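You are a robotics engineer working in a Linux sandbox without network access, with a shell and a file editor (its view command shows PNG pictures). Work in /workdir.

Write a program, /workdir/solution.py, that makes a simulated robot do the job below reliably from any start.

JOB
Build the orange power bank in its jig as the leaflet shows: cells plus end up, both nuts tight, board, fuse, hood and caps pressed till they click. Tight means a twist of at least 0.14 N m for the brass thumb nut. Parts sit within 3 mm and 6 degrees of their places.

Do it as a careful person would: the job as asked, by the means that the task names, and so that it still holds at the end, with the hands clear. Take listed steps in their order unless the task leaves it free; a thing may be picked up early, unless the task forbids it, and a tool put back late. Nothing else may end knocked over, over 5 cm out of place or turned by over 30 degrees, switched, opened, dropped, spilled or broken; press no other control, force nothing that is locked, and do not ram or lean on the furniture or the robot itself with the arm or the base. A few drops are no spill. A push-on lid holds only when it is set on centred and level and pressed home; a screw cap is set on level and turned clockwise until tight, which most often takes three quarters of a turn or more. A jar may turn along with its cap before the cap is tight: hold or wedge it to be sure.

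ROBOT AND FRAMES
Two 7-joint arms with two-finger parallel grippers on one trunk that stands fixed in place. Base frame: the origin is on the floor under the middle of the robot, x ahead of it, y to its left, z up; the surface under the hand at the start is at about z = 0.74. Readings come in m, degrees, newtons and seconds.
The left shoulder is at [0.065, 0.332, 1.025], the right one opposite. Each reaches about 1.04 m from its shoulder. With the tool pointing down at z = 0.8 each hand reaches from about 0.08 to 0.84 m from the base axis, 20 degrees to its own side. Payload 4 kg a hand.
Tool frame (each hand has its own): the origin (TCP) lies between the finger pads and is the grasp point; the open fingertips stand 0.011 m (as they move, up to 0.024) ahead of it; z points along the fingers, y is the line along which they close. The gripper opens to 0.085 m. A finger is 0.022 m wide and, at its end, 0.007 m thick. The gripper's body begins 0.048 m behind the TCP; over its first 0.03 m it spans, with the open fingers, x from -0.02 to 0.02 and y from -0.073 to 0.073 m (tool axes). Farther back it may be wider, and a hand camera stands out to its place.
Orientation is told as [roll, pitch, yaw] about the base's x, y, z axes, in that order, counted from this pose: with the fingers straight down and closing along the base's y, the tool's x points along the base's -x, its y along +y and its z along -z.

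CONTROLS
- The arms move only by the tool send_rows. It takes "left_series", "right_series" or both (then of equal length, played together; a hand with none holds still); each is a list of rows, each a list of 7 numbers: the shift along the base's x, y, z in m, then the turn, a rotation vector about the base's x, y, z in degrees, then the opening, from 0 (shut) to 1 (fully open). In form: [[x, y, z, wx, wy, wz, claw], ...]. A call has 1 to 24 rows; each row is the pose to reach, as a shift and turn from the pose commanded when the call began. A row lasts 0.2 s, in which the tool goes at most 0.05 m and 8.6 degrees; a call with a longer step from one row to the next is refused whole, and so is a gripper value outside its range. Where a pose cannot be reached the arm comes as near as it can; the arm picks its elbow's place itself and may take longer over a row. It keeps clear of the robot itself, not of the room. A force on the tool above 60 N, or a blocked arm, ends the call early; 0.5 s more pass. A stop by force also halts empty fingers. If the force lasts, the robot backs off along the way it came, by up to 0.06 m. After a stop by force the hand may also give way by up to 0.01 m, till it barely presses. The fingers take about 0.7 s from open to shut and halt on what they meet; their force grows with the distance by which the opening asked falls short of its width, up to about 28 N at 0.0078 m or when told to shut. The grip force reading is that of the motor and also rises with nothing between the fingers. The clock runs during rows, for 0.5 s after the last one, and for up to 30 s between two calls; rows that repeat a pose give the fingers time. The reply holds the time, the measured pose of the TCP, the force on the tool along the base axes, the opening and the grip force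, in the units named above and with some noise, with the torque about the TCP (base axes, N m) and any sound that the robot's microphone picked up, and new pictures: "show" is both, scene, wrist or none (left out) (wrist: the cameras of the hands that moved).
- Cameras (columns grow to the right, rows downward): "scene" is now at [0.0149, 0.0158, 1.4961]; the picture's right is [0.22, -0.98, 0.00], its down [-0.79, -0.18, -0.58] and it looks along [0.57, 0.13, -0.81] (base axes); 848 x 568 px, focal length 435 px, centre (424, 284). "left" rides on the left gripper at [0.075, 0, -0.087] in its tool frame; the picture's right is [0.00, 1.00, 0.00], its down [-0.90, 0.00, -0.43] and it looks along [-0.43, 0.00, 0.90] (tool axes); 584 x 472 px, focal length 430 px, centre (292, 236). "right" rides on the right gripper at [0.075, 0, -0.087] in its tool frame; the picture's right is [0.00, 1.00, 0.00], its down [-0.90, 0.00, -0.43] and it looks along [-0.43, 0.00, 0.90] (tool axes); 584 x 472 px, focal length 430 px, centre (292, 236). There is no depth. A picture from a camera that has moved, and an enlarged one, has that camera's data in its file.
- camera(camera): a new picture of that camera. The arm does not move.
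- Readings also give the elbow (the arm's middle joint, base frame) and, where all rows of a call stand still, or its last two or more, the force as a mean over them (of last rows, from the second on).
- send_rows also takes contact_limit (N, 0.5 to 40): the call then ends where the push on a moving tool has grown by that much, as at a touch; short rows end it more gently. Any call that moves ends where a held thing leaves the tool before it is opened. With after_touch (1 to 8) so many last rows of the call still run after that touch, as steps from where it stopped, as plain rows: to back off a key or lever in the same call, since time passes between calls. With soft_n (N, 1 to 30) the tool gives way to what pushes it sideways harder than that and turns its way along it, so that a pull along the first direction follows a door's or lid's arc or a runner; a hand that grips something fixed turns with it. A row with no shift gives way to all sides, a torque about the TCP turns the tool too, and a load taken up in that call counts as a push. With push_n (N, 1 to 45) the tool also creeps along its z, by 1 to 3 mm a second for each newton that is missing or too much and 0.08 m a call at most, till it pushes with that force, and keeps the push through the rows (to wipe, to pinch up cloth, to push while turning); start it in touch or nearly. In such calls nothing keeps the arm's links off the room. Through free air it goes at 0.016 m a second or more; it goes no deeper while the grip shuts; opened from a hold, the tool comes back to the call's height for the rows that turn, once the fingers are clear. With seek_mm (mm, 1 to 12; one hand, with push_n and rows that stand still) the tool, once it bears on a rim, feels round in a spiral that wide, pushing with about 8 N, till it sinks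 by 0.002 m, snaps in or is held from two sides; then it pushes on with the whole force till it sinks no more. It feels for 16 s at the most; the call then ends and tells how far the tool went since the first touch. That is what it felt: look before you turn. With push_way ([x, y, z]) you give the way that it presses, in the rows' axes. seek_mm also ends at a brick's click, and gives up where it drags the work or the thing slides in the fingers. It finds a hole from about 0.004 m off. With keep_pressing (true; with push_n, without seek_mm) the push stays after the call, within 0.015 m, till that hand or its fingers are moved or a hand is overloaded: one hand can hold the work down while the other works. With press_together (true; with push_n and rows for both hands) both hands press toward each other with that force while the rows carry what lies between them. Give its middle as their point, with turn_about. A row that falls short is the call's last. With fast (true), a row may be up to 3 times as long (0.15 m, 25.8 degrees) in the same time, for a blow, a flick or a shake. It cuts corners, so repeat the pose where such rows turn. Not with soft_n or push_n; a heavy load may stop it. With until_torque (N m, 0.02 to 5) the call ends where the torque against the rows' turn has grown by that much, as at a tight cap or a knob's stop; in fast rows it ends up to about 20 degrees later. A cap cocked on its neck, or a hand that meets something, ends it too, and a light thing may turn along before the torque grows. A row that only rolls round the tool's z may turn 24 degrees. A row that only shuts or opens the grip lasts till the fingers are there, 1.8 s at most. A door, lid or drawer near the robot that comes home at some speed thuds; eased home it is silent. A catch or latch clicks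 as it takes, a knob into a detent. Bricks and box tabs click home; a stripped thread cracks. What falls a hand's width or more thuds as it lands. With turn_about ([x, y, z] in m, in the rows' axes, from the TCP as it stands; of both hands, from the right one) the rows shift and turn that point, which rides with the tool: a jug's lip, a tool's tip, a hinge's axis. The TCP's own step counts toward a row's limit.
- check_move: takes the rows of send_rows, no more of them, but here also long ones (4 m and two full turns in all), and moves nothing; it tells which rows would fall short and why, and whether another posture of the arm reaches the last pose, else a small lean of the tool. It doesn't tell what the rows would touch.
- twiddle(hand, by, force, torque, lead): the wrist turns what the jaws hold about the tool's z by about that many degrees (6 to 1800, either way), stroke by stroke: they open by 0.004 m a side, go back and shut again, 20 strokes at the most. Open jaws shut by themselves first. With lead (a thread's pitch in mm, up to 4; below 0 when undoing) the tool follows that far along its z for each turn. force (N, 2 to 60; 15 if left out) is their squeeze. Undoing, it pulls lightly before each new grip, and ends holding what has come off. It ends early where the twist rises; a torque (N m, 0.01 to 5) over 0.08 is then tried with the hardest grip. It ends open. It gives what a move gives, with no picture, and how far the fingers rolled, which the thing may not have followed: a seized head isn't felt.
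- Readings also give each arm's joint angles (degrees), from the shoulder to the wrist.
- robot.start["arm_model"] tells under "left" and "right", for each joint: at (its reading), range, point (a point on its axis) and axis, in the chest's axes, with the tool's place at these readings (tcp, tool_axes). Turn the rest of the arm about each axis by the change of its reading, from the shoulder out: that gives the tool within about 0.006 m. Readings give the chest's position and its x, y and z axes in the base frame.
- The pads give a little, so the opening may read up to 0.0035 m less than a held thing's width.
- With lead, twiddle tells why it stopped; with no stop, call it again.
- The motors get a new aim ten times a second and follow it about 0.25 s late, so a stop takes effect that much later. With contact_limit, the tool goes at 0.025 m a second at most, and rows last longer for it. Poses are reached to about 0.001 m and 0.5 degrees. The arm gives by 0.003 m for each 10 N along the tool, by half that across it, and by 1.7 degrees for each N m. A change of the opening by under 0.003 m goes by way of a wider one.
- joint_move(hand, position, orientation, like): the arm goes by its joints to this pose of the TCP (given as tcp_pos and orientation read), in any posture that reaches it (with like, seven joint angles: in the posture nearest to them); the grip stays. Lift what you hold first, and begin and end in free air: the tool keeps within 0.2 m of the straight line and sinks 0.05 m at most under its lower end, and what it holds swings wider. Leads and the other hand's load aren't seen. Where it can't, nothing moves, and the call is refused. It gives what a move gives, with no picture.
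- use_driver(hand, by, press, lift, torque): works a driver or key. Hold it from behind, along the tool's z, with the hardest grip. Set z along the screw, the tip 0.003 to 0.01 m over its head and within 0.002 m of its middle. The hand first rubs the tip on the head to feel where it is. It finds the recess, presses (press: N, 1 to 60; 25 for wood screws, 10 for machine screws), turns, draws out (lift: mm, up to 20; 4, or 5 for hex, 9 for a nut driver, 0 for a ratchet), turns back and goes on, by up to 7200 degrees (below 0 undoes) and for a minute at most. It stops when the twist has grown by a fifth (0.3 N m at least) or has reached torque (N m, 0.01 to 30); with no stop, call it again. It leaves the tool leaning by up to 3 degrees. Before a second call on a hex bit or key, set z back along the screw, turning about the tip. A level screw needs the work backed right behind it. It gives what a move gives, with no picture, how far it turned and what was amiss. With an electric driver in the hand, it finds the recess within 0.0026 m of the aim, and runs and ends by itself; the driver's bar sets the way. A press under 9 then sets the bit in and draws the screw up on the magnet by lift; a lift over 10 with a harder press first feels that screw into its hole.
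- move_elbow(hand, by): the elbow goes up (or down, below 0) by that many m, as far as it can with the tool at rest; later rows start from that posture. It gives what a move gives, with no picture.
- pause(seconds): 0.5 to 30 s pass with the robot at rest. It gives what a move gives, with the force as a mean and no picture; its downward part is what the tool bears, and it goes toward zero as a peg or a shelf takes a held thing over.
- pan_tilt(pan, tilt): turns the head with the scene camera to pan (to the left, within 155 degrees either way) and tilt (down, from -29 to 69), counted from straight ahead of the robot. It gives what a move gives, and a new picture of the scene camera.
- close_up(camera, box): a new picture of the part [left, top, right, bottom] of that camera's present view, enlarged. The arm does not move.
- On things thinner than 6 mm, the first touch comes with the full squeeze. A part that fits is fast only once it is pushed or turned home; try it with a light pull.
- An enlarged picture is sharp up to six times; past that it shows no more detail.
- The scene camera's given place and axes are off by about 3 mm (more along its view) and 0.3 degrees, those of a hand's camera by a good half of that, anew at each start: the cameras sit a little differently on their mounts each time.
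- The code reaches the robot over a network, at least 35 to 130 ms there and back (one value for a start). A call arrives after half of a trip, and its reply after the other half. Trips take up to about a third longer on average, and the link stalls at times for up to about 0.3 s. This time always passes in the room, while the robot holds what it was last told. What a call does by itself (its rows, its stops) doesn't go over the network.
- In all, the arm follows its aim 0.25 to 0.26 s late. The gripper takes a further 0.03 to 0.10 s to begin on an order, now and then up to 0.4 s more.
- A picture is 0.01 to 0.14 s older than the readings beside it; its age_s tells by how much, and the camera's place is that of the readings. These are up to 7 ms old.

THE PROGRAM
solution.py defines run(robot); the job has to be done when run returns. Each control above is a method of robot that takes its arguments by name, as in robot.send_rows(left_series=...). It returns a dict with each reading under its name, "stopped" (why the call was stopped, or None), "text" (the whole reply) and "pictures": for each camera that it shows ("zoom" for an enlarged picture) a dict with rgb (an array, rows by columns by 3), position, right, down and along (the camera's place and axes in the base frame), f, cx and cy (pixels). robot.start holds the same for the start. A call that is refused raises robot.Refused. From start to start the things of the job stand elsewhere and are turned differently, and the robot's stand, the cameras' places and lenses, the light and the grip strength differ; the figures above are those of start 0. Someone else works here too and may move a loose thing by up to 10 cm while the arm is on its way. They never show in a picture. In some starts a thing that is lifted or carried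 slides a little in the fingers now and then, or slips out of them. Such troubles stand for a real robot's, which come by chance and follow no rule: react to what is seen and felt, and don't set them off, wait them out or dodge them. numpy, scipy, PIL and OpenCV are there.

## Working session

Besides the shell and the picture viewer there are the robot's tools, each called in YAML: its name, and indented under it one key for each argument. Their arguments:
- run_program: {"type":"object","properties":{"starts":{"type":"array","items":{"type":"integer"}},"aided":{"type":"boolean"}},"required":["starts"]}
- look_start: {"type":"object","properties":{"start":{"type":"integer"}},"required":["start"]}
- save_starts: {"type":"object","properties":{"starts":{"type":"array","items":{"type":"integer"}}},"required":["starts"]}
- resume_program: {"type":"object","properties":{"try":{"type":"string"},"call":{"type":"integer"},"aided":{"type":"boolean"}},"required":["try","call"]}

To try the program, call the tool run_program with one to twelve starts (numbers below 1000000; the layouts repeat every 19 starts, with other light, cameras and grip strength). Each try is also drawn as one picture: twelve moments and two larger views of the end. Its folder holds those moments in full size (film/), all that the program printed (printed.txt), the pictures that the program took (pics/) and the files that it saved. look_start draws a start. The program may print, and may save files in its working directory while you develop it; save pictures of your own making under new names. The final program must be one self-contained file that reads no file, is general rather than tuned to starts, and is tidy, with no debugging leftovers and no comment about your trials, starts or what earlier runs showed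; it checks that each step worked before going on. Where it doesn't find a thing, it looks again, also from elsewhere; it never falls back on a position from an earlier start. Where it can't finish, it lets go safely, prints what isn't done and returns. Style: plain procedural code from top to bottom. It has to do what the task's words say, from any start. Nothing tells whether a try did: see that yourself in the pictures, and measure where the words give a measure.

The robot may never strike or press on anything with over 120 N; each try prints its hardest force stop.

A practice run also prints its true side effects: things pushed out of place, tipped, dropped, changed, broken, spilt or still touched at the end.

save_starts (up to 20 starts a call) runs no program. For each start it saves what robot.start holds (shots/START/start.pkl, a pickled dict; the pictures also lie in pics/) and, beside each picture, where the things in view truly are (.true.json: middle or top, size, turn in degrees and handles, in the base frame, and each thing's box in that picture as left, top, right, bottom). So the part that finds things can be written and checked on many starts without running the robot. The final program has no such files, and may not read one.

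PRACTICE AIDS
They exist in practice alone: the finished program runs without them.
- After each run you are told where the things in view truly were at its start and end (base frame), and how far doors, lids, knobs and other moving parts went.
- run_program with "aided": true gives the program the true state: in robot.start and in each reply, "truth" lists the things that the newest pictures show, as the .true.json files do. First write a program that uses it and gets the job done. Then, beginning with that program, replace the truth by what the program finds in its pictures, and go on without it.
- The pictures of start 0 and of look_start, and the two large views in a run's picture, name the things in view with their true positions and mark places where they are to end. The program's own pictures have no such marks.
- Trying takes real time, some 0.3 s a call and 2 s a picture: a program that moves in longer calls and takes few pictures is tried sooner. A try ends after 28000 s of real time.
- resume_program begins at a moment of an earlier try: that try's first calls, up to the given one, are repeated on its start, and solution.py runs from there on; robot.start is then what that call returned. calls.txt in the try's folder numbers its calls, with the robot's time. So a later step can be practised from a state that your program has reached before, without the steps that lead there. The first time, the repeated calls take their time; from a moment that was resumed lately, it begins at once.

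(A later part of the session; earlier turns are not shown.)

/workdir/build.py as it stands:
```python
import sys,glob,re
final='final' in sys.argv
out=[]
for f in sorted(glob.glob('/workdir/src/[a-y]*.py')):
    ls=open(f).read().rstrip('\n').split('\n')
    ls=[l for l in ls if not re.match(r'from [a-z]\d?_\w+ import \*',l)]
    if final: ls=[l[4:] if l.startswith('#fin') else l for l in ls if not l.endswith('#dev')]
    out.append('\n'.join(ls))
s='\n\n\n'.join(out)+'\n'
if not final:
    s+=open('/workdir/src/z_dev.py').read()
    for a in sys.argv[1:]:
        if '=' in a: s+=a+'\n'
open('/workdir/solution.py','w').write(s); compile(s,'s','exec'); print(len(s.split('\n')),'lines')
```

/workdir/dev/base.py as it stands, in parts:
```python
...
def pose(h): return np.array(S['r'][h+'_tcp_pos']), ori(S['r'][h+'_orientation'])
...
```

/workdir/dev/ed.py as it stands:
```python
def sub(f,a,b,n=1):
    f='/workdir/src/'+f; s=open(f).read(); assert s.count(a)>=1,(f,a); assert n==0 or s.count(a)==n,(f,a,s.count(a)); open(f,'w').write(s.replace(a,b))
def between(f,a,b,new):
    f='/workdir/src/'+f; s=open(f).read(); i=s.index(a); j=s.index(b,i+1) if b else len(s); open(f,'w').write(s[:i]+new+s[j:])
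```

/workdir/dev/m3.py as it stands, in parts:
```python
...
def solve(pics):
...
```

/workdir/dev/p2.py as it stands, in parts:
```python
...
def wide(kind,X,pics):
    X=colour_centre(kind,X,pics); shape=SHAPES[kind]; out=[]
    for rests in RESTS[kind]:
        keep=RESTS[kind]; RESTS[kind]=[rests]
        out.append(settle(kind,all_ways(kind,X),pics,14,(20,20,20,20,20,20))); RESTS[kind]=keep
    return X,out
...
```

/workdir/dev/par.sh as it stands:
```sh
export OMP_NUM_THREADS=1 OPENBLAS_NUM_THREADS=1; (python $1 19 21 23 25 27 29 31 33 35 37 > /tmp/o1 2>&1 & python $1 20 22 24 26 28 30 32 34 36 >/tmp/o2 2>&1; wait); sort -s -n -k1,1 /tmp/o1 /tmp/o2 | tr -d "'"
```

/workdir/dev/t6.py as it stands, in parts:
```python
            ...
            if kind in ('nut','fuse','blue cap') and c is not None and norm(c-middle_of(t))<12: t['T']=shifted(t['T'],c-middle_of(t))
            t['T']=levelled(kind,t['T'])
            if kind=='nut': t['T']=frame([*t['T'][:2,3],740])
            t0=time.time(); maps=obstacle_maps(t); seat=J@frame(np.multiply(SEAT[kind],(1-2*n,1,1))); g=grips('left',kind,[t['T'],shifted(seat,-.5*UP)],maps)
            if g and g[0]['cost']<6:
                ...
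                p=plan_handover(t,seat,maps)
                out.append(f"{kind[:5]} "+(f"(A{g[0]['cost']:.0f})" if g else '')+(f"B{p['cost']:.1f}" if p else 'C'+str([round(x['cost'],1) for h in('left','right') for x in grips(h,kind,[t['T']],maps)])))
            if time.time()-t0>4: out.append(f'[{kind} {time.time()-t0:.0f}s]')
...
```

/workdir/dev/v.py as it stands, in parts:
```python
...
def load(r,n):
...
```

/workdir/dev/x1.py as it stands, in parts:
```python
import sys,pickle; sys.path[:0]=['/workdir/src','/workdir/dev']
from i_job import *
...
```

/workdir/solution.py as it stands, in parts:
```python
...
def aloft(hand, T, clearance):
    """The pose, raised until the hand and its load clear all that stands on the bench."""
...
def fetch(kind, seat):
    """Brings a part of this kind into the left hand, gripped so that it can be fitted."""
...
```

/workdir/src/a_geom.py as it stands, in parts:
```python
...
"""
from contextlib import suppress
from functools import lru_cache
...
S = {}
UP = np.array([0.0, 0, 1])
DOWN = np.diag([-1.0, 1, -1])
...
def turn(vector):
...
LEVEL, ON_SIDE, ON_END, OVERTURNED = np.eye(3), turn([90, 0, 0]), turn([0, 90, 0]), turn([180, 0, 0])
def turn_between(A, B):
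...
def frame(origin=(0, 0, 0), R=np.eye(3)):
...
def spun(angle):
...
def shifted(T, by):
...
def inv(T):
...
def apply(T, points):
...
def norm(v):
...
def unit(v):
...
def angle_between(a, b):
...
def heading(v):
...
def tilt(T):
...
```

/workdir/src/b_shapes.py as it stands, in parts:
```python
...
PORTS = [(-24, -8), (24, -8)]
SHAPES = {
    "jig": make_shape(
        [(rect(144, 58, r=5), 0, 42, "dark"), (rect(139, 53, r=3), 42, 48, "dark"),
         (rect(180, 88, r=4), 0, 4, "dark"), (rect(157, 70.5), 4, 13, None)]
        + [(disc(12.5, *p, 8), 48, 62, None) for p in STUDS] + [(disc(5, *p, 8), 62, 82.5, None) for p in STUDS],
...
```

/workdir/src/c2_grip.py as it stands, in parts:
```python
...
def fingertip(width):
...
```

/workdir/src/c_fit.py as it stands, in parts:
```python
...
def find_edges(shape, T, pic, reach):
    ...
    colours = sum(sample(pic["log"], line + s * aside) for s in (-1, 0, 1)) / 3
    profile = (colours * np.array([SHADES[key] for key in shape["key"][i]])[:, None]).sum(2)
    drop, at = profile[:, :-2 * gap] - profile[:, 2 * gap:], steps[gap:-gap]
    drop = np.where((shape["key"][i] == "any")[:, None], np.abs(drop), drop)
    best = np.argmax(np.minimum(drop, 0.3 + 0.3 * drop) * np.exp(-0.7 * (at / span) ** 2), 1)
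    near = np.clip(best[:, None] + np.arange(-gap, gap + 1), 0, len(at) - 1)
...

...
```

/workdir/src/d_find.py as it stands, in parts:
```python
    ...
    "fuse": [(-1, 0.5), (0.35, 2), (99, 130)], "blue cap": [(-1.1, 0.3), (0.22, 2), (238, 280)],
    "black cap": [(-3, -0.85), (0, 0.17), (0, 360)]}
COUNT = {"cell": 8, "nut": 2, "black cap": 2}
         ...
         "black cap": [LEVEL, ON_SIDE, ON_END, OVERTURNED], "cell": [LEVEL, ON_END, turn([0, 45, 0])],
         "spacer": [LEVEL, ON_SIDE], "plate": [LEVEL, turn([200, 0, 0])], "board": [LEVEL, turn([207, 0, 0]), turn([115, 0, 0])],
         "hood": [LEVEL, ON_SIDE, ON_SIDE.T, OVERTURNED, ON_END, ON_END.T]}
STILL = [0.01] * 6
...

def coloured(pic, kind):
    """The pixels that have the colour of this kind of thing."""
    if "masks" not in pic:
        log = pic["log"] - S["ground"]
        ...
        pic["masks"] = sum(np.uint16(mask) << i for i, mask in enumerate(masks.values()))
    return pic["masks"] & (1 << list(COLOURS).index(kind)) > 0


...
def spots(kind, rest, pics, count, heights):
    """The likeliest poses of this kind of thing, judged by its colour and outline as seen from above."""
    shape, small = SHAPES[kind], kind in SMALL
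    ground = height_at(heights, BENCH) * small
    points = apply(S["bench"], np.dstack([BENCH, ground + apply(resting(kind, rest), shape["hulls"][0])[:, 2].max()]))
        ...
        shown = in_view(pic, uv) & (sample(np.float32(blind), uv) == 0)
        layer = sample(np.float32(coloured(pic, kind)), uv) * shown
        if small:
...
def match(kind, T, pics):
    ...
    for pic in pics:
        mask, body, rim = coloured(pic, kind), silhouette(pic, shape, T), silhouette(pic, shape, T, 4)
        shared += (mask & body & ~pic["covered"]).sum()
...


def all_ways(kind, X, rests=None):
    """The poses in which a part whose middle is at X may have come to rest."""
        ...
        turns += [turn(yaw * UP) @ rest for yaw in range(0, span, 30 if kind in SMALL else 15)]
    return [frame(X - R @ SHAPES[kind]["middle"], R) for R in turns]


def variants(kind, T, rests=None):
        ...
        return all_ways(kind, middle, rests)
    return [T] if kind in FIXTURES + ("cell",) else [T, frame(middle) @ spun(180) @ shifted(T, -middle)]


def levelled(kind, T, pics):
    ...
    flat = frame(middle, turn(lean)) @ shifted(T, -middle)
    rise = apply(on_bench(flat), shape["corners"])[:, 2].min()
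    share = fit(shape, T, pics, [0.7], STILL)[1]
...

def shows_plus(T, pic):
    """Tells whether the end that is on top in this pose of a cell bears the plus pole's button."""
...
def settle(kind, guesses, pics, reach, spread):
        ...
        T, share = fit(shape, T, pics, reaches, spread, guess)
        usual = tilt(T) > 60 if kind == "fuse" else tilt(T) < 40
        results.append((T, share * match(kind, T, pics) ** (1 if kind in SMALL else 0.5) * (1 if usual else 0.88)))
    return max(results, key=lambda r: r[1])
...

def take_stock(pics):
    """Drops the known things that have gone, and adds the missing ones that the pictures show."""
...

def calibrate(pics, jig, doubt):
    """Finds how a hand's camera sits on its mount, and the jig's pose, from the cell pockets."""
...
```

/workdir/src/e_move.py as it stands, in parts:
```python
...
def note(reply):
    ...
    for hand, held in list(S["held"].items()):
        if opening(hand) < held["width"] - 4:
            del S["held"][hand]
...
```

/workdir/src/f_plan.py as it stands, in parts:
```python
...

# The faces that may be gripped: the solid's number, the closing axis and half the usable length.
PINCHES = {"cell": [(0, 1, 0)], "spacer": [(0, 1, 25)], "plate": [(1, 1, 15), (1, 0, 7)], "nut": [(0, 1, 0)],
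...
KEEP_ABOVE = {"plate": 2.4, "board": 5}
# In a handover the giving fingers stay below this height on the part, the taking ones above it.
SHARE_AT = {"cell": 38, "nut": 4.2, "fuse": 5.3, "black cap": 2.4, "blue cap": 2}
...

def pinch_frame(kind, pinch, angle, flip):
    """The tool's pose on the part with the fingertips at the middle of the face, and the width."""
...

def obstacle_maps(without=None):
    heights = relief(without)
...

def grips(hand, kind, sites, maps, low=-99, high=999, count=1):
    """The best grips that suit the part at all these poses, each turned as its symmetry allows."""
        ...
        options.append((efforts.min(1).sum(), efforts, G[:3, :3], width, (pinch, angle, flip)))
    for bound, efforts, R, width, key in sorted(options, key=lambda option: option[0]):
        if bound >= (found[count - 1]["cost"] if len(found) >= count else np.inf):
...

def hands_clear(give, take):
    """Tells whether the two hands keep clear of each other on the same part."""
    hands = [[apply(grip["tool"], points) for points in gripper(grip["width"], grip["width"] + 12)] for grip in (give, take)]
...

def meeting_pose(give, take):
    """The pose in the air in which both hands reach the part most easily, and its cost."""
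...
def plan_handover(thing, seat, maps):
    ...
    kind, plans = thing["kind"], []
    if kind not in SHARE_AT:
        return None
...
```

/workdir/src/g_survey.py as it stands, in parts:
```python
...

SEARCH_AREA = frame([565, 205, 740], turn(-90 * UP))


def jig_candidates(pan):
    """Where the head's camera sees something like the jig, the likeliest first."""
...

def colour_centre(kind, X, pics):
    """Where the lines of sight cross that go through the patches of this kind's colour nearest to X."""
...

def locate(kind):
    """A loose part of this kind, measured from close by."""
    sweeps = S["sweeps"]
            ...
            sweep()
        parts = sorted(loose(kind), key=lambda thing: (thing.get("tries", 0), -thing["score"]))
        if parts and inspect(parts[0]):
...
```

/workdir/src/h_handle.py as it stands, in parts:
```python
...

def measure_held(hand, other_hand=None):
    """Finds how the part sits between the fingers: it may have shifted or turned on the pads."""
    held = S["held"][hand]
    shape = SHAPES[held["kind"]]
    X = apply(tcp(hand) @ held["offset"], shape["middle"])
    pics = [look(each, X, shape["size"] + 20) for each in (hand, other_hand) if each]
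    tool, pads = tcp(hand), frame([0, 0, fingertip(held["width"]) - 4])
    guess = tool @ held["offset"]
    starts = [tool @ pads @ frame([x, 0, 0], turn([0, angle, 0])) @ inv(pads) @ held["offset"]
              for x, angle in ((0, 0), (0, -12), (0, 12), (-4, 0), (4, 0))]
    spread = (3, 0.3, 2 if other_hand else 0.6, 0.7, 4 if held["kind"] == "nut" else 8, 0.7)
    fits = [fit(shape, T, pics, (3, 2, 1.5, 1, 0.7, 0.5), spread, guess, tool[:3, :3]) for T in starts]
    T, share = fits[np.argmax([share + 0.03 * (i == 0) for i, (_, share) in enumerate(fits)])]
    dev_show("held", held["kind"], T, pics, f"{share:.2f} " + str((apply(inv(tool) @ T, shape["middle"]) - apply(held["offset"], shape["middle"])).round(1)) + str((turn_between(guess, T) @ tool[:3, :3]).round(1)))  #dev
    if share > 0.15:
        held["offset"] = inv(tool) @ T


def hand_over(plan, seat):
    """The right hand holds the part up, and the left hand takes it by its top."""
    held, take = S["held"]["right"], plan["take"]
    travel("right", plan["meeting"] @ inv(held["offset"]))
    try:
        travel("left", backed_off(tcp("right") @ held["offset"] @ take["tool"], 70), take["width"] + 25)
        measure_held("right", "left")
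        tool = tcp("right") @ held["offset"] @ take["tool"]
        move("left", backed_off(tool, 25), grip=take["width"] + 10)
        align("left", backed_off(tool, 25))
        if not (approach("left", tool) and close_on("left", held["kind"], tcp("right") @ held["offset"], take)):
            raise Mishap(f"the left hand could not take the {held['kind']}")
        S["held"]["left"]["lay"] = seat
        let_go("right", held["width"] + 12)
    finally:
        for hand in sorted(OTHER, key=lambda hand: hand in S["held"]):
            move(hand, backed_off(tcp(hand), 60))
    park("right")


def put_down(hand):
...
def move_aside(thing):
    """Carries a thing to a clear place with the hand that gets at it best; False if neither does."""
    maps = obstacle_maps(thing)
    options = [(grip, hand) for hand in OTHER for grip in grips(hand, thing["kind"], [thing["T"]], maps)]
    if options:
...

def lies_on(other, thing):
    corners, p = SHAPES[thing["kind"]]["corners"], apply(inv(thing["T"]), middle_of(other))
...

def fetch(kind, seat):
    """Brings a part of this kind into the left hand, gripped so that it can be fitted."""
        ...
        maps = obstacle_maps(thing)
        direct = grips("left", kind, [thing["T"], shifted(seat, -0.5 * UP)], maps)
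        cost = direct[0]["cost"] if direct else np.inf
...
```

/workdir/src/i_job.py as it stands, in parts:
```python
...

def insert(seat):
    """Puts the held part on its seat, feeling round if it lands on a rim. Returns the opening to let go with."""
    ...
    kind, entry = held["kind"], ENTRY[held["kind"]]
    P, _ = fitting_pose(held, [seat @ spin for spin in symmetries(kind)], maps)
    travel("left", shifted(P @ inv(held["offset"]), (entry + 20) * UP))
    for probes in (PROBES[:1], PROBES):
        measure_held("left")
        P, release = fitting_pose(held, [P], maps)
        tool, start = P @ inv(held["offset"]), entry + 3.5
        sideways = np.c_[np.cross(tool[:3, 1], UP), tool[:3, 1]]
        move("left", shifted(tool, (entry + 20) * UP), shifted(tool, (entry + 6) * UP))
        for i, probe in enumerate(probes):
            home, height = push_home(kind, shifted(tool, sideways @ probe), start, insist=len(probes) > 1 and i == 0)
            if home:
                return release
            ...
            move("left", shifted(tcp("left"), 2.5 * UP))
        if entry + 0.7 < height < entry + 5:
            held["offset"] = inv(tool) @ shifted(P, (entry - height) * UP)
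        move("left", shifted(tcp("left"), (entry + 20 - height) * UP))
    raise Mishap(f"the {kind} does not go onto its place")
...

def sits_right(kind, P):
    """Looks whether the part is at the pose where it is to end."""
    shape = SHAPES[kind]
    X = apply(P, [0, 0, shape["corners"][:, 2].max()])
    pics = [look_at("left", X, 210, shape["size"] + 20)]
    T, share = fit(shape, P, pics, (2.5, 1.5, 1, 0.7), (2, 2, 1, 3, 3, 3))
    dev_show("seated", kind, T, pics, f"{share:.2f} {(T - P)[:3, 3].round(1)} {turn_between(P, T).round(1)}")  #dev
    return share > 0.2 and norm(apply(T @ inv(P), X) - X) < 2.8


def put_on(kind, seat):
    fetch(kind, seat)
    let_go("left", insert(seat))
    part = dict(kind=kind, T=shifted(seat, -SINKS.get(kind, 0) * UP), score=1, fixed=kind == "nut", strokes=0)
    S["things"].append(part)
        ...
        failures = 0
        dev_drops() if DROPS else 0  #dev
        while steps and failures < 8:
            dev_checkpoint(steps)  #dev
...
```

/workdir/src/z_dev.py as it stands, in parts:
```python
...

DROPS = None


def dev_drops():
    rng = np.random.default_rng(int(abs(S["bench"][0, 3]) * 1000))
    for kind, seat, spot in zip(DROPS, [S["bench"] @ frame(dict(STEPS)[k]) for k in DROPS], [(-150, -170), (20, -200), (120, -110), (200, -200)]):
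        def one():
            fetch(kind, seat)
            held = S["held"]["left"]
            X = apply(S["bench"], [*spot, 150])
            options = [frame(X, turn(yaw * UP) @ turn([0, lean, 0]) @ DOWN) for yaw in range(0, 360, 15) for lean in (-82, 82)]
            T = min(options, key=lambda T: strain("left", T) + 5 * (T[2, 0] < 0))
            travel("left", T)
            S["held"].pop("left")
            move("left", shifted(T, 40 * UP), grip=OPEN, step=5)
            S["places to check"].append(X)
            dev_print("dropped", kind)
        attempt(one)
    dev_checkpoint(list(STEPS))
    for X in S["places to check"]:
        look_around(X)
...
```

```bash
cd /workdir; for k in cell spacer plate nut board fuse hood "black cap" "blue cap"; do echo -n "$k: "; grep -ah "held v[0-9]* $k" runs/032_*/log.txt runs/031_*/log.txt | python -c "
import sys,re
out=[]
for l in sys.stdin:
    m=re.search(r' (\d\.\d\d) \[(.*?)\]\[(.*?)\] \[(.*?)\]',l); d=list(map(float,m[2].split())); a=list(map(float,m[3].split())); z=float(m[4].split()[2])
    out.append(f'{m[1][1:]}/{d[0]:.1f}/{a[1]:.0f}'+('H' if z>200 else ''))
print(' '.join(out))"; done
```

```text
cell: .67/1.5/0 .73/0.7/-0 .60/0.4/-0 .63/0.2/-1 .61/0.3/0 .74/-0.3/-0 .73/0.1/-0 .44/2.9/15 .43/-1.6/-1 .70/0.8/-0 .69/0.4/0 .71/0.6/0 .59/-0.3/-0 .58/0.3/0 .57/-0.2/0H .76/-0.2/0 .52/0.3/0 .60/-0.3/0 .65/-0.2/0 .75/-0.1/-0 .69/0.3/0 .56/0.1/1 .66/0.4/0 .74/0.5/0 .70/0.2/-0 .51/0.2/0 .69/-0.4/0 .77/0.9/0 .78/0.7/-1 .61/-0.0/0 .60/0.3/-0 .66/5.6/-3 .72/1.2/3 .67/-0.1/0 .70/0.3/-0 .76/-0.0/0 .65/-0.2/0 .76/0.5/0 .56/0.1/0 .72/0.6/0 .78/-0.3/-0 .60/-1.1/-0H .63/0.5/0 .68/-0.1/0 .72/-0.3/0 .71/0.1/0 .63/0.2/0 .68/-0.5/0 .71/0.1/0 .57/0.8/-1 .69/-0.4/0 .77/-0.4/0 .61/-0.5/-0
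spacer: .80/0.1/-0 .76/-0.0/0 .82/0.1/-0 .85/0.5/-0 .78/0.1/-0 .80/-0.4/-0
plate: .88/0.1/-0 .80/-1.0/2 .87/-0.2/-0 .82/-0.0/-1 .90/0.2/0 .90/-0.4/-0 .87/-0.3/0
nut: .54/0.4/2 .44/0.2/0 .59/0.0/2 .58/-0.7/1 .50/-0.3/0 .43/-0.5/1 .59/-0.1/2 .58/-0.1/-6 .54/-2.0/-2 .39/0.5/1 .55/-0.8/0 .68/-0.6/-2 .48/-0.2/-4 .60/-0.2/2
board: .74/0.1/-2 .68/-1.0/-2 .73/-0.4/-2 .69/-0.3/-2 .81/-0.5/0 .66/-1.6/-2 .74/-0.7/-1
fuse: .74/0.1/-6H .32/-0.2/0 .64/0.4/3H .63/0.2/-2 .69/0.5/-3H .50/0.2/1 .56/-0.1/-2H .64/0.6/-3 .73/0.1/3H .69/0.1/-2 .69/0.4/3H .69/0.0/-3 .70/-0.1/-7H .67/0.2/-2
hood: .73/0.2/-0 .79/0.2/1 .77/0.1/-0 .46/-3.3/-7 .40/-0.9/1 .82/-0.1/0 .83/-0.1/0
black cap: .66/0.1/2 .43/-4.1/6 .52/4.5/-2 .45/0.4/-2 .63/-0.8/-4 .44/0.2/-4 .64/-0.8/4 .50/-0.1/-5 .60/1.9/6 .51/-0.3/4 .50/0.1/5 .54/-0.3/2 .62/-0.6/1
blue cap: .47/0.8/3 .64/-0.1/2 .45/0.4/5 .68/0.7/3 .49/0.1/6 .56/0.1/4
```

```bash
cd /workdir/dev; cat > /tmp/e3.py <<'E'
import sys; sys.path.insert(0,'/workdir/dev')
from ed import *
sub('a_geom.py','from contextlib import suppress','from collections import namedtuple\nfrom contextlib import suppress')
# ---- recognition
sub('c_fit.py','''    drop = np.where((shape["key"][i] == "any")[:, None], np.abs(drop), drop)
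''','''    nickel = (shape["key"][i] == "red") & (to_eye[i, 2] < 0)
    drop = np.where(((shape["key"][i] == "any") | nickel)[:, None], np.abs(drop), drop)
''')
sub('c_fit.py','''    profile = (colours * np.array([SHADES[key] for key in shape["key"][i]])[:, None]).sum(2)
''','''    keys = np.where((shape["key"][i] == "red") & (to_eye[i, 2] < 0), "any", shape["key"][i])  # The plate is bare metal below.
    profile = (colours * np.array([SHADES[key] for key in keys])[:, None]).sum(2)
''')
between('c_fit.py','    nickel = (shape','    best = np.argmax','''    drop = np.where((keys == "any")[:, None], np.abs(drop), drop)
''')
sub('d_find.py','''(0, 0.17), (0, 360)]}''','''(0, 0.17), (0, 360)], "bare metal": [(-0.6, -0.08), (0.035, 0.13), (60, 100)]}''')
between('d_find.py','         "spacer": [LEVEL, ON_SIDE]','         "hood": [LEVEL','''         "spacer": [LEVEL], "plate": [turn([angle, 0, 0]) for angle in (0, 164, 227)],
         "board": [turn([angle, 0, 0]) for angle in (0, 207, 120)],
''')
between('d_find.py','def coloured(','    if "masks"','''def coloured(pic, kind, T):
    """The pixels that have the colour of this kind of thing in this pose."""
    colour = "bare metal" if kind == "plate" and tilt(T) > 90 else kind
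''')
sub('d_find.py','list(COLOURS).index(kind)','list(COLOURS).index(colour)')
sub('d_find.py','coloured(pic, kind)), uv)','coloured(pic, kind, rest)), uv)')
sub('d_find.py','coloured(pic, kind), sil','coloured(pic, kind, T), sil')
sub('d_find.py','ground = height_at(heights, BENCH) * small','ground = height_at(heights, BENCH)')
sub('d_find.py','''    """The likeliest poses of this kind of thing, judged by its colour and outline as seen from above."""''','''    """The likeliest poses of this kind of thing on these heights, judged by its colour and outline as seen from above."""''')
sub('d_find.py','''    return [frame(X - R @ SHAPES[kind]["middle"], R) for R in turns]
''','''    return [lifted(kind, frame(X - R @ SHAPES[kind]["middle"], R)) for R in turns]
''')
sub('d_find.py','''def all_ways(''','''def rise(kind, T):
    return apply(on_bench(T), SHAPES[kind]["corners"])[:, 2].min()


def lifted(kind, T):
    """The pose, raised if it reaches into the bench."""
    return shifted(T, -min(rise(kind, T), 0) * UP)


def all_ways(''')
sub('d_find.py','''    return [T] if kind in FIXTURES + ("cell",) else [T, frame(middle) @ spun(180) @ shifted(T, -middle)]''','''    alike = kind in FIXTURES or kind == "cell" and tilt(T) < 20
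    return [T] if alike else [T, frame(middle) @ spun(180) @ shifted(T, -middle)]''')
between('d_find.py','    rise = apply(on_bench(flat)','def shows_plus','''    share, height = fit(shape, T, pics, [0.7], STILL)[1], rise(kind, flat)
    options = [(shifted(flat, -height * UP), 0.2)] * int(height < (1.5 if kind == "cell" else 3.5)) + [(flat, 2)]
    for guess, leeway in options if norm(lean) < (16 if kind in SMALL + ROUND else 9) else ():
        P = fit(shape, guess, pics, (1.5, 1, 0.7), (2, 2, leeway, 0.01, 0.01, 10))[0]
        if fit(shape, P, pics, [0.7], STILL)[1] > 0.8 * share:
            return lifted(kind, P)
    return T if kind in SMALL else lifted(kind, T)


''')
sub('d_find.py','''        usual = tilt(T) > 60 if kind == "fuse" else tilt(T) < 40
        results.append((T, share * match(kind, T, pics) ** (1 if kind in SMALL else 0.5) * (1 if usual else 0.88)))''','''        usual = tilt(T) > 60 if kind == "fuse" else tilt(T) < 40 or kind in ("hood", "plate")
        results.append((T, share * match(kind, T, pics) ** (1 if kind in SMALL else 0.5) * (1 if usual else 0.86)))''')
between('d_find.py','def take_stock(','def calibrate(','''def candidates(kind, rest, pics, ground, spread):
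    """The things of this kind that the pictures may show, resting like this on the ground's heights."""
    found, heights = [], relief(room=False)
    for seed in spots(kind, rest, pics, missing(kind) + 3, ground) if missing(kind) else ():
        views = best_views(kind, seed, pics, heights, 3 if kind in SMALL else 4)
        guesses = variants(kind, seed, 2 if kind in ("fuse", "black cap") else 1)
        T, score = settle(kind, guesses, views, 4 if kind in SMALL + ROUND else 12, spread)
        doubts = sum(kind == other and norm(T[:3, 3] - X) < 12 for other, X in S["mistaken"])
        found.append(dict(kind=kind, T=T, score=score * 0.6 ** doubts * (0.7 if len(views) < 2 else 1), fixed=kind in FIXTURES))
        S.setdefault("dbg", []).append((kind, T, score, match(kind, T, views)))  #dev
    return found


def admit(found, least):
    for new in sorted(found, key=lambda thing: -thing["score"]):
        taken = [norm(middle_of(new) - middle_of(t)) < 12 for t in S["things"] if t["kind"] in SMALL + ROUND]
        if new["score"] > least and missing(new["kind"]) and not any(taken):
            S["things"].append(new)


def take_stock(pics):
    """Drops the known things that have gone, and adds the missing ones that the pictures show:
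    first the large ones as they usually stand, then those that have tumbled, then the small ones."""
    for thing in loose():
        views = best_views(thing["kind"], thing["T"], pics, relief(thing, False))
        if len(views) > 1 and max(match(thing["kind"], thing["T"], [pic]) for pic in views) < 0.2:
            forget(thing)
    bare, standing = np.zeros(MAP.shape[:2]), (20, 20, 1, 1, 1, 20)
    for kind in ("hood", "cell", "rack", "bar", "pad", "plate", "board", "spacer"):
        admit(candidates(kind, LEVEL, pics, bare, standing if kind in FIXTURES + ("hood", "cell") else (20, 20, 5, 6, 6, 20)), 0.2)
    for kind in filter(missing, ("hood", "cell", "plate", "board", "spacer")):
        grounds = bare, widened(relief(room=False), int(SHAPES[kind]["size"] / 8))
        admit([new for rest in RESTS[kind] for ground in grounds for new in candidates(kind, rest, pics, ground, [15] * 6)], 0.15)
    heights = relief(room=False)
    admit([new for kind in SMALL for new in candidates(kind, RESTS[kind][0], pics, heights, standing)], 0.12)


''')
between('g_survey.py','def colour_centre(','def locate(','''def colour_centre(thing, X, pics):
    """Where the lines of sight cross that go through the patches of the thing's colour nearest to X."""
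    A, b = 0.001 * np.eye(3), 0.001 * X
    for pic in pics:
        mask = coloured(pic, thing["kind"], thing["T"]) & ~pic["covered"]
        _, _, stats, centres = cv2.connectedComponentsWithStats(np.uint8(mask))
        areas = stats[1:, cv2.CC_STAT_AREA] * (norm(X - pic["T"][:3, 3]) / pic["f"]) ** 2
        centres = centres[1:][areas > max(50, SHAPES[thing["kind"]]["size"] ** 2 / 30)]
        if len(centres):
            uv = centres[norm(centres - project(pic, X)).argmin()]
            ray = pic["T"][:3, :3] @ unit(np.r_[uv - pic["centre"], pic["f"]])
            across = np.eye(3) - np.outer(ray, ray)
            A, b = A + across, b + across @ pic["T"][:3, 3]
    return np.linalg.solve(A, b)


def look_all_round(thing, T, pics):
    """Finds the pose of a large part that has tumbled or been moved. Returns it with its score and the pictures."""
    kind, X = thing["kind"], middle_of(thing)
    X, pics = X + np.clip(colour_centre(thing, X, pics) - X, -60, 60) * (1, 1, 0), []
    for azimuth in (0, 90, 180, 270):
        side = turn((heading(T[:, 0]) + azimuth) * UP) @ turn([0, 38, 0]) @ UP
        pics.append(look_at("left", X, 290, SHAPES[kind]["size"] + 70, pics, thing, facing=side))
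    guesses = variants(kind, T) + all_ways(kind, colour_centre(thing, X, pics))
    return *settle(kind, guesses, pics, 8 if kind == "cell" else 14, [20] * 6), pics


def plus_end_on_top(thing):
    """A cell's pose, turned end for end if its plus pole is at the other end."""
    T, heights = thing["T"], relief(thing)
    if tilt(T) < 20 and all(shows_plus(T, pic) for pic in thing["pics"]):
        return T
    ends = sorted([T, T @ frame([0, 0, 64.5], OVERTURNED)], key=tilt)
    for P, reverse in (ends, ends[::-1]):
        X = apply(P, [0, 0, 64.5])
        pic = look_at("left", X, 220, 45, thing=thing, facing=P[:3, 2])
        dev_show("pole", "cell", P, [pic], shows_plus(P, pic))  #dev
        if angle_between(pic["T"][:3, 3] - X, P[:3, 2]) < 66 and not sight_blocked(heights, X, pic["T"][:3, 3]):
            return P if shows_plus(P, pic) else reverse
    return T


def inspect(thing):
    """Measures a thing's pose from close by. Forgets the thing if it isn't there."""
    kind, X, pics = thing["kind"], middle_of(thing), []
    size = SHAPES[kind]["size"]
    for _ in range(2):
        pics.append(look_at("left", X, 230 + size / 4, size + 40, pics, thing))
    guesses = variants(kind, thing["T"])
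    if kind in SMALL and 2 < norm(shift := colour_centre(thing, X, pics) - X) < 20:
        guesses += variants(kind, shifted(thing["T"], shift))
    spread = (8, 8, 8, 3, 3, 20) if kind in ("cell", "nut") else (8, 8, 8, 20, 20, 20) if kind in SMALL else (10, 10, 5, 6, 6, 20)
    T, score = settle(kind, guesses, pics, 4 if kind in SMALL + ROUND else 8, spread)
    dev_show("inspect", kind, T, pics, f"{score:.2f}")  #dev
    if score < SURE.get(kind, 0) or kind in ("hood", "plate", "board") and tilt(T) > 25:
        T, score, pics = look_all_round(thing, T, pics)
        dev_show("allround", kind, T, pics, f"{score:.2f}")  #dev
    others = [middle_of(other) for other in S["things"] if other["kind"] == kind and other is not thing]
    if score < (0.36 if kind == "nut" else 0.27) or any(norm(apply(T, SHAPES[kind]["middle"]) - Y) < 9 for Y in others):
        forget(thing)
        S["mistaken"].append((kind, thing["T"][:3, 3]))
        S["places to check"].append(X)
        return False
    thing.update(T=levelled(kind, T, pics), pics=pics)
    if kind == "cell":
        thing["T"] = plus_end_on_top(thing)
    return True


''')
sub('g_survey.py','''turn(-90 * UP))
''','''turn(-90 * UP))
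# A large part that scores less than this is looked at from all sides.
SURE = {"cell": 0.42, "spacer": 0.5, "plate": 0.58, "board": 0.58, "hood": 0.7}
''')
sub('g_survey.py','''    """A loose part of this kind, measured from close by."""''','''    """A loose part of this kind, measured from close by. One that lies on the jig comes first."""''')
sub('g_survey.py','''key=lambda thing: (thing.get("tries", 0), -thing["score"]))''','''key=lambda t: (not lies_on(t, S["things"][0]), t.get("tries", 0), -t["score"]))''')
s=open('/workdir/src/h_handle.py').read(); i=s.index('def lies_on'); j=s.index('def fetch'); lo=s[i:j]
sub('h_handle.py',lo,'')
sub('g_survey.py','def locate(',lo+'def locate(')

# ---- planner
between('f_plan.py','# The faces that may be gripped','# In a handover','''# A pair of faces that may be gripped: the middle and the size of the box between them, the turn that takes the
# y axis to the closing axis, the height on the part that the fingers stay above, and the least cover by the pads.
Pinch = namedtuple("Pinch", "middle size turn floor cover", defaults=((0, 0, 0), -99, 0.27))
LENGTHWISE, THROUGH = (0, 0, 90), (90, 0, 0)
PINCHES = {
    "cell": [Pinch((0, 0, 32.25), (0, 18.3, 64.5))],
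    "spacer": [Pinch((0, 0, 5.5), (50, 49, 11))],
    "plate": [Pinch((0, -7, 5.3), (30, 14, 7.4), floor=2.4), Pinch((0, -7, 5.3), (14, 30, 7.4), LENGTHWISE, 2.4)],
    "nut": [Pinch((0, 0, 5), (0, 19.6, 10))],
    "board": [Pinch((*p, 9.1), (14, 6.8, 15), floor=5) for p in PORTS],
    "fuse": [Pinch((0, 0, 5.75), (19, 5.5, 11.5)), Pinch((0, 0, 5.75), (5.5, 19, 11.5), LENGTHWISE)],
    "hood": [Pinch((0, 0, 31.5), (50, 58, 63))],
    "black cap": [Pinch((0, 0, 4), (13, 12, 8)), Pinch((0, 0, 4), (6, 19, 8), LENGTHWISE),
                  Pinch((0, 0, -2), (4.4, 11.6, 4), LENGTHWISE)],
    "blue cap": [Pinch((0, 0, 3.75), (0, 14, 7.5)), Pinch((0, 0, -1.9), (0, 7.2, 3.8))]}
# Grips near the ends of the large parts, to lift them when they have tumbled.
END_PINCHES = {
    "plate": [pinch for x in (-50, 50) for pinch in (Pinch((x, -1.7, 6.9), (24, 44.7, 9), (16, 0, 0), cover=0.75),
                                                     Pinch((x, -18, 0.8), (24, 1.6, 10), THROUGH, cover=0.75))],
    "board": [pinch for x in (-30, 30) for pinch in (Pinch((x, 4.1, 8.9), (20, 36.4, 9), (-27, 0, 0), cover=0.75),
                                                     Pinch((x, 16, 0.8), (20, 1.6, 8), THROUGH, cover=0.75))],
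    "hood": [pinch for x in (-56, 56) for pinch in (Pinch((x, 0, 31.5), (24, 58, 63), cover=0.75),
                                                    Pinch((x, -21, 31.5), (24, 63, 16), THROUGH, cover=0.75),
                                                    Pinch((x, 21, 31.5), (24, 63, 16), THROUGH, cover=0.75))]}
''')
sub('f_plan.py','# In a handover the giving','# In the handover of a small part the giving')
between('f_plan.py','def pinch_frame(','def obstacle_maps','''def pinch_frame(pinch, angle, flip):
    """The tool's pose on the part with the fingertips at the middle of the faces."""
    R = turn(pinch.turn) @ turn([0, angle, 0]) @ turn(UP * flip) @ DOWN
    return frame(pinch.middle - fingertip(pinch.size[1]) * R[:, 2], R)


@lru_cache
def pad_places(kind, pinch, angle, flip, low, high):
    """The places of the TCP at which the pads cover enough of the faces, and how poor each is."""
    G, (length, width, height) = pinch_frame(pinch, angle, flip), pinch.size
    along, up = np.linspace(-length / 2, length / 2, 13 if length else 1), ((np.arange(32) + 0.5) / 32 - 0.5) * height
    face = lattice(along, [0], up) @ turn(pinch.turn).T @ G[:3, :3]
    (left, _, near), (right, _, far) = face.min(0), face.max(0)
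    shifts = lattice(np.linspace(left - 8, right + 8, 33), [0], np.linspace(near + 2, min(far + 4, near + 26), 20))
    on_pad = (np.abs(face[:, 0] - shifts[:, :1]) <= (11 if length else 7.5)) & (face[:, 2] <= shifts[:, 2:])
    enough = (min(length, 22) + 1) * min(height - 1.5, 16)
    cover = np.minimum(on_pad.mean(1) * (length + 1) * height / enough, 1)
    centre = on_pad @ face / np.maximum(on_pad.sum(1), 1)[:, None]
    flaws = 3 * (1 - cover) + 0.03 * np.abs(centre[:, 0] - shifts[:, 0]) + 0.02 * np.abs(centre[:, 0]) + 0.002 * shifts[:, 2]
    places = apply(G, shifts)
    tips, body = (points @ G[:3, :3].T for points in gripper(width + 1.5, width + max(SLACKS)))
    lowest, highest = places[:, 2] + tips[:, 2].min(), places[:, 2] + tips[:, 2].max()
    good = (cover >= pinch.cover) & (lowest >= max(low, pinch.floor)) & (highest <= high)
    for (normals, offsets), (points, margin) in product(SHAPES[kind]["planes"], ((tips, 0.4), (body, 2))):
        good[good] = ((places[good, None] + points) @ normals.T - offsets).max(2).min(1) > margin
    return places[good], flaws[good] + 0.5 * (pinch.turn == LENGTHWISE)


''')
between('f_plan.py','def grips(','    for bound, efforts','''def grips(hand, kind, pinches, sites, maps, low=-99, high=999, count=1):
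    """The best grips that suit the part at all these poses, each turned as its symmetry allows."""
    spins, options, found = symmetries(kind), [], []
    for pinch, angle, flip in product(pinches, range(-180, 180, 10), (0, 180) if len(spins) == 1 else (0,)):
        G = pinch_frame(pinch, angle, flip)
        efforts = np.array([[effort(hand, P @ spin @ G) for spin in spins] for P in sites])
        options.append((efforts.min(1).sum(), efforts, G[:3, :3], pinch.size[1], (pinch, angle, flip)))
''')
between('f_plan.py','def hands_clear(','def meeting_pose','''def hands_clear(kind, give, take):
    """Tells whether the two hands keep clear of each other on the same part."""
    a, b = ([apply(grip["tool"], points) for points in gripper(grip["width"], grip["width"] + 12)] for grip in (give, take))
    bodies = min(cdist(np.vstack(a), b[1]).min(), cdist(a[1], b[0]).min())
    tips_apart = kind in SHARE_AT or cdist(a[0], b[0]).min() > 10
    return angle_between(give["tool"][:3, 2], take["tool"][:3, 2]) > 70 and bodies > 18 and tips_apart


''')
between('f_plan.py','    if kind not in SHARE_AT:','    pairs = ','''    if kind in SHARE_AT:
        gives = grips("right", kind, PINCHES[kind], [thing["T"]], maps, high=SHARE_AT[kind], count=6)
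        takes = grips("left", kind, PINCHES[kind], [seat], maps, low=SHARE_AT[kind] + 1.2, count=3) if gives else []
    else:
        gives = grips("right", kind, END_PINCHES.get(kind, []), [thing["T"]], maps, count=12)
        takes = grips("left", kind, PINCHES[kind], [seat], maps, count=8) if gives else []
''')
sub('f_plan.py','hands_clear(give, take):\n            cost','hands_clear(kind, give, take):\n            cost')
sub('h_handle.py','''    maps = obstacle_maps(thing)
    options = [(grip, hand) for hand in OTHER for grip in grips(hand, thing["kind"], [thing["T"]], maps)]''','''    kind, maps = thing["kind"], obstacle_maps(thing)
    pinches = PINCHES[kind] + END_PINCHES.get(kind, []) * int(tilt(thing["T"]) > 45)
    options = [(grip, hand) for hand in OTHER for grip in grips(hand, kind, pinches, [thing["T"]], maps)]''')
sub('h_handle.py','grips("left", kind, [thing["T"], shifted','grips("left", kind, PINCHES[kind], [thing["T"], shifted')

# ---- held parts
between('h_handle.py','def measure_held(','def hand_over','''def measure_held(hand, other_hand=None):
    """Finds how the part sits between the fingers: it may have slid or turned on the pads. One camera
    can't tell a slide along the fingers from one across them. Tells whether the result can be trusted."""
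    held = S["held"][hand]
    shape = SHAPES[held["kind"]]
    X = apply(tcp(hand) @ held["offset"], shape["middle"])
    pics = [look(each, X, shape["size"] + (35 if other_hand else 20)) for each in (hand, other_hand) if each]
    tool, pads = tcp(hand), frame([0, 0, fingertip(held["width"]) - 4])
    guess = tool @ held["offset"]
    starts = [tool @ pads @ frame([x, 0, z], turn([0, angle, 0])) @ inv(pads) @ held["offset"]
              for x, z, angle in product((0, -4, 4), (0, 5, 10) if other_hand else [0], (0, -13, 13))]
    spread = (3, 0.3, 4 if other_hand else 0.6, 0.7, 4 if held["kind"] == "nut" else 8, 0.7)
    fits = [fit(shape, T, pics, (3, 2, 1.5, 1, 0.7, 0.5), spread, guess, tool[:3, :3]) for T in starts]
    T, share = fits[np.argmax([share + 0.03 * (i == 0) for i, (_, share) in enumerate(fits)])]
    dev_show("held", held["kind"], T, pics, f"{share:.2f} " + str((apply(inv(tool) @ T, shape["middle"]) - apply(held["offset"], shape["middle"])).round(1)) + str((turn_between(guess, T) @ tool[:3, :3]).round(1)))  #dev
    slight = norm(apply(T, shape["middle"]) - X) < 1.8 and norm(turn_between(guess, T)) < 8
    trusted = share > 0.2 if other_hand else share > 0.3 and slight
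    if trusted:
        held["offset"] = inv(tool) @ T
    return trusted


def show_to_right_hand():
    """Holds the left hand's part up, so that both cameras can measure how it sits."""
    held = S["held"]["left"]
    shape = SHAPES[held["kind"]]
    travel("left", frame([450, 70, S["bench"][2, 3] + 250], turn(-90 * UP) @ DOWN))
    X = apply(tcp("left") @ held["offset"], shape["middle"])
    sides = [turn(azimuth * UP) @ turn([0, slant, 0]) for azimuth in (-120, -105, -90) for slant in (70, 80)]
    views = [frame(X + (210 + shape["size"] / 2) * R[:, 2], R @ turn(roll * UP) @ DOWN) @ inv(MOUNT) for R in sides for roll in (0, 180)]
    travel("right", min(views, key=lambda T: strain("right", T)), OPEN)
    trusted = measure_held("left", "right")
    park("right")
    if not trusted:
        raise Mishap(f"the {held['kind']} is not seen where it should be in the fingers")


''')
sub('h_handle.py','''take["tool"], 70), take["width"] + 25)
        measure_held("right", "left")''','''take["tool"], 75), take["width"] + 25)
        if not measure_held("right", "left"):
            raise Mishap(f"the {held['kind']} is not seen where it should be in the fingers")''')
between('i_job.py','    P, _ = fitting_pose(held, [seat @','        tool, start = P','''    for probes in (PROBES[:1], PROBES):
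        if len(probes) == 1:
            P = hover_over(seat, maps)
        if len(probes) > 1 or not measure_held("left"):
            show_to_right_hand()
            P = hover_over(seat, maps)
            measure_held("left")
        P, release = fitting_pose(held, [P], maps)
''')
sub('i_job.py','def insert(seat):','''def hover_over(seat, maps):
    """Brings the held part over its seat. Returns the pose that it is to take there."""
    held = S["held"]["left"]
    P, _ = fitting_pose(held, [seat @ spin for spin in symmetries(held["kind"])], maps)
    travel("left", shifted(P @ inv(held["offset"]), (ENTRY[held["kind"]] + 20) * UP))
    return P


def insert(seat):''')
between('i_job.py','''        if entry + 0.7 < height < entry + 5:''','''        move("left", shifted(tcp("left"), (entry + 20''','')
between('i_job.py','def sits_right(','def put_on','''def sits_right(kind, P):
    """Looks whether the part is at the pose where it is to end, and a cell with its plus end up."""
    shape = SHAPES[kind]
    X = apply(P, [0, 0, 64.5] if kind == "cell" else shape["middle"])
    pic = look_at("left", X, 210, shape["size"] + 20)
    T, share = fit(shape, P, [pic], (2.5, 1.5, 1, 0.7), (2, 2, 1, 3, 3, 3))
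    dev_show("seated", kind, T, [pic], f"{share:.2f} {(apply(T @ inv(P), X) - X).round(1)} {turn_between(P, T).round(1)}")  #dev
    return share > 0.2 and norm(apply(T @ inv(P), X) - X) < 3.5 and (kind != "cell" or shows_plus(T, pic))


''')
sub('e_move.py','''        if opening(hand) < held["width"] - 4:''','''        if opening(hand) < held["width"] - 4 or f"({hand} hand): the held thing left" in reply["text"]:''')
E
python /tmp/e3.py; cd ..; python build.py; sed -n '/^def insert/,/^def press/p' src/i_job.py; sed -i 's/all_ways(kind,X),pics,14/all_ways(kind,X),pics,14/; s/X=colour_centre(kind,X,pics)/X=colour_centre(dict(kind=kind,T=np.eye(4)),X,pics)/' dev/p2.py
```

```text
1720 lines
def insert(seat):
    """Puts the held part on its seat, feeling round if it lands on a rim. Returns the opening to let go with."""
    held, maps = S["held"]["left"], obstacle_maps()
    kind, entry = held["kind"], ENTRY[held["kind"]]
    for probes in (PROBES[:1], PROBES):
        if len(probes) == 1:
            P = hover_over(seat, maps)
        if len(probes) > 1 or not measure_held("left"):
            show_to_right_hand()
            P = hover_over(seat, maps)
            measure_held("left")
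        P, release = fitting_pose(held, [P], maps)
        tool, start = P @ inv(held["offset"]), entry + 3.5
        sideways = np.c_[np.cross(tool[:3, 1], UP), tool[:3, 1]]
        move("left", shifted(tool, (entry + 20) * UP), shifted(tool, (entry + 6) * UP))
        for i, probe in enumerate(probes):
            home, height = push_home(kind, shifted(tool, sideways @ probe), start, insist=len(probes) > 1 and i == 0)
            if home:
                return release
            start = min(height + 2.5, entry + 6)
            move("left", shifted(tcp("left"), 2.5 * UP))
        move("left", shifted(tcp("left"), (entry + 20 - height) * UP))
    raise Mishap(f"the {kind} does not go onto its place")


def press(kind, seat):
```

```bash
cd /workdir/dev; python - <<'E'
from ed import *
sub('i_job.py','''    for probes in (PROBES[:1], PROBES):
        if len(probes) == 1:
            P = hover_over(seat, maps)
        if len(probes) > 1 or not''','''    P = hover_over(seat, maps)
    for probes in (PROBES[:1], PROBES):
        if probes is PROBES or not''')
sub('i_job.py','insist=len(probes) > 1 and i == 0','insist=probes is PROBES and i == 0')
E
sed -i "s/t\['T'\]=levelled(kind,t\['T'\])/t['T']=flat(kind,t['T'])/; s/grips('left',kind,\[/grips('left',kind,PINCHES[kind],[/; s/grips(h,kind,\[/grips(h,kind,PINCHES[kind],[/" t6.py
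sed -i '2a def flat(kind,T):\n    shape=SHAPES[kind]; axis, middle = np.abs(T[2, :3]).argmax(), apply(T, shape["middle"]); lean = np.degrees(np.cross(T[:3, axis] * np.sign(T[2, axis]), UP))\n    if norm(lean)>7: return lifted(kind,T)\n    F=frame(middle, turn(lean)) @ shifted(T, -middle); h=rise(kind,F); return shifted(F,-h*UP) if h<2.5 else F' t6.py
cat > p3.py <<'E'
from v import *
d,_=load('032_44',2); S['things']=[t for t in S['things'] if t['fixed']]; S['failed grips']=[]
S['reply']['right_joint angles']=[-20,0,0,115,0,65,0]
for kind in sys.argv[1:]:
    seat=S['bench']@frame(dict(STEPS)[kind])
    for ri,rest in enumerate(RESTS[kind][1:]):
        out=[]; t0=time.time()
        for spot,yaw in [((130,-130),0),((130,-130),60),((130,-130),120),((-150,-120),30),((0,130),170)]:
            t=dict(kind=kind,T=S['bench']@resting(kind,turn(yaw*UP)@rest,*spot),fixed=False); S['things'].append(t)
            maps=obstacle_maps(t); p=plan_handover(t,seat,maps)
            if p: out.append(f"B{p['cost']:.1f}(g{p['give']['cost']:.1f} t{p['take']['cost']:.1f} w{p['give']['width']})")
            else: out.append('C'+str([f"{x['cost']:.1f}" for h in('left','right') for x in grips(h,kind,END_PINCHES.get(kind,PINCHES[kind]),[t['T']],maps)]))
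            forget(t)
        print(kind,ri+1,' '.join(out),f'{time.time()-t0:.0f}s',flush=True)
E
export OMP_NUM_THREADS=1 OPENBLAS_NUM_THREADS=1; (python p3.py hood cell > /tmp/o1 2>&1 & python p3.py plate board > /tmp/o2 2>&1; wait); cat /tmp/o1 /tmp/o2; sh par.sh t6.py
```

```text
hood 1 B2.3(g0.2 t0.4 w63) B2.5(g0.3 t0.4 w63) B2.6(g0.3 t0.4 w63) B3.0(g1.0 t0.2 w63) B3.1(g1.0 t0.2 w63) 15s
hood 2 B2.8(g0.2 t0.4 w63) B2.5(g0.4 t0.2 w63) B2.5(g0.4 t0.2 w63) B3.1(g1.0 t0.2 w63) B3.2(g1.0 t0.4 w63) 14s
hood 3 B4.9(g0.2 t0.2 w58) B5.0(g0.2 t0.2 w58) B5.0(g0.2 t0.2 w58) B5.1(g1.1 t0.2 w58) B5.3(g1.1 t0.4 w58) 11s
hood 4 B2.4(g0.3 t0.2 w58) B2.5(g0.3 t0.2 w58) B2.5(g0.3 t0.2 w63) B3.8(g1.8 t0.2 w58) B3.9(g1.9 t0.2 w63) 15s
hood 5 B2.2(g0.3 t0.2 w63) B2.2(g0.3 t0.2 w63) B2.2(g0.3 t0.2 w63) B4.6(g1.8 t0.2 w58) B3.9(g1.9 t0.2 w63) 14s
cell 1 B2.4(g0.5 t0.1 w18.3) B2.6(g0.5 t0.1 w18.3) B2.6(g0.5 t0.1 w18.3) C['0.5', '1.5'] B4.2(g1.8 t0.1 w18.3) 22s
cell 2 C['0.3', '0.3'] C['0.3', '0.4'] B4.8(g2.8 t0.1 w18.3) C['0.5', '1.6'] C['0.3', '1.0'] 15s
plate 1 B4.5(g0.3 t0.2 w44.7) B4.6(g0.3 t0.2 w44.7) B4.6(g0.3 t0.2 w44.7) B5.7(g1.8 t0.2 w44.7) B5.8(g1.8 t0.4 w44.7) 17s
plate 2 B5.9(g3.6 t0.4 w1.6) C['3.4'] B6.8(g4.5 t0.4 w1.6) C['3.4'] C['4.1'] 8s
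board 1 B5.2(g0.5 t0.8 w36.4) B5.1(g0.6 t0.8 w36.4) B5.0(g0.5 t0.8 w36.4) C['0.9'] C['0.5'] 11s
board 2 B4.5(g1.9 t0.8 w1.6) B5.2(g2.3 t0.8 w1.6) B4.5(g1.6 t0.9 w1.6) B7.5(g3.8 t0.8 w1.6) C[] 14s
19 [cell 5s]; nut 2.5 l10; [nut 4s]; fuse B6.6 19s
20 fuse B6.7; hood (A6)C[(3.3), (0.6)] 21s
21 fuse B6.8; hood 2.2 l20; black 3.1 l10; black B4.4 18s
22 fuse B6.8; [blue cap 6s] 18s
23 fuse B7.4; hood (A6)C[(3.4), (0.5)]; [blue cap 9s] 21s
24 fuse B6.8; hood 2.1 l20; black 3.5 l26; [blue cap 4s] 15s
25 plate 2.7 l12; nut 2.9 l20; fuse B6.7; black 3.9 l10; black 3.3 l20; [blue cap 8s] 22s
26 fuse C[(3.0)]; hood 2.0 l20; [blue cap 5s] 18s
27 nut 2.4 l20; board 3.7 l23; fuse B6.7; blue  2.8 l10; [blue cap 12s] 22s
28 nut (A7)C[(4.2), (1.6)]; [nut 5s]; board 2.8 l23; fuse C[(1.1)]; [blue cap 4s] 16s
29 nut 4.4 l30; fuse C[(1.9)]; hood C[(0.9)]; [blue cap 4s] 19s
30 fuse B6.7; hood C[(0.5)]; black 2.5 l10; [blue cap 7s] 21s
31 [cell 5s]; nut 2.4 l20; fuse B6.9; black 1.9 l10 18s
32 board 1.6 l2; black 2.2 l10; [blue cap 5s] 19s
33 board 3.9 l22; fuse B7.2; hood 2.4 l20; [blue cap 5s] 15s
34 plate 2.0 l10; nut 2.0 l10; [nut 5s]; fuse C[(1.9)]; hood 3.6 l30; [blue cap 4s] 16s
35 fuse C[(2.9)]; [blue cap 4s] 17s
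36 plate 1.7 l0; board 1.6 l0; hood 2.0 l20; blue  1.7 l10; [blue cap 8s] 19s
37 plate 2.5 l10; fuse B7.2; [blue cap 6s] 14s
```

```bash
cd /workdir; python - <<'E'
import sys; sys.path.insert(0,'/workdir/dev')
from ed import *
sub('i_job.py','''        dev_drops() if DROPS else 0  #dev
''','')
between('z_dev.py','DROPS = None',None,'''DROPS = None


def dev_drop(kind, seat):
    """Scripted drop while carrying, to practise the recovery."""
    rng = DEV.setdefault("rng", np.random.default_rng(int(abs(S["bench"][0, 3]) * 1000)))
    key = (kind, tuple(seat[:3, 3].round()))
    if not DROPS or key in DEV.setdefault("dropped", set()): return
    DEV["dropped"].add(key)
    if rng.random() > DROPS.get(kind, 0): return
    A = aloft("left", tcp("left"), rng.uniform(20, 70))
    way = (seat - A)[:3, 3] * (1, 1, 0)
    B = shifted(A, way * rng.uniform(0, 0.8))
    move("left", A, B)
    held = S["held"].pop("left")
    move("left", shifted(B, 25 * unit(way)), grip=held["width"] + 8, step=9)
    S["places to check"].append(tcp("left")[:3, 3])
    DEV["troubles"] = DEV.get("troubles", 0) - 1
    raise Mishap(f"SCRIPTED drop of the {kind}")
''')
sub('i_job.py','''    fetch(kind, seat)
''','''    fetch(kind, seat)
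    dev_drop(kind, seat)  #dev
''')
E
python build.py; python -c "import pyflakes" 2>&1; python -m pyflakes solution.py 2>/dev/null | head
```

```text
1709 lines
Traceback (most recent call last):
  File "<string>", line 1, in <module>
    import pyflakes
ModuleNotFoundError: No module named 'pyflakes'
```

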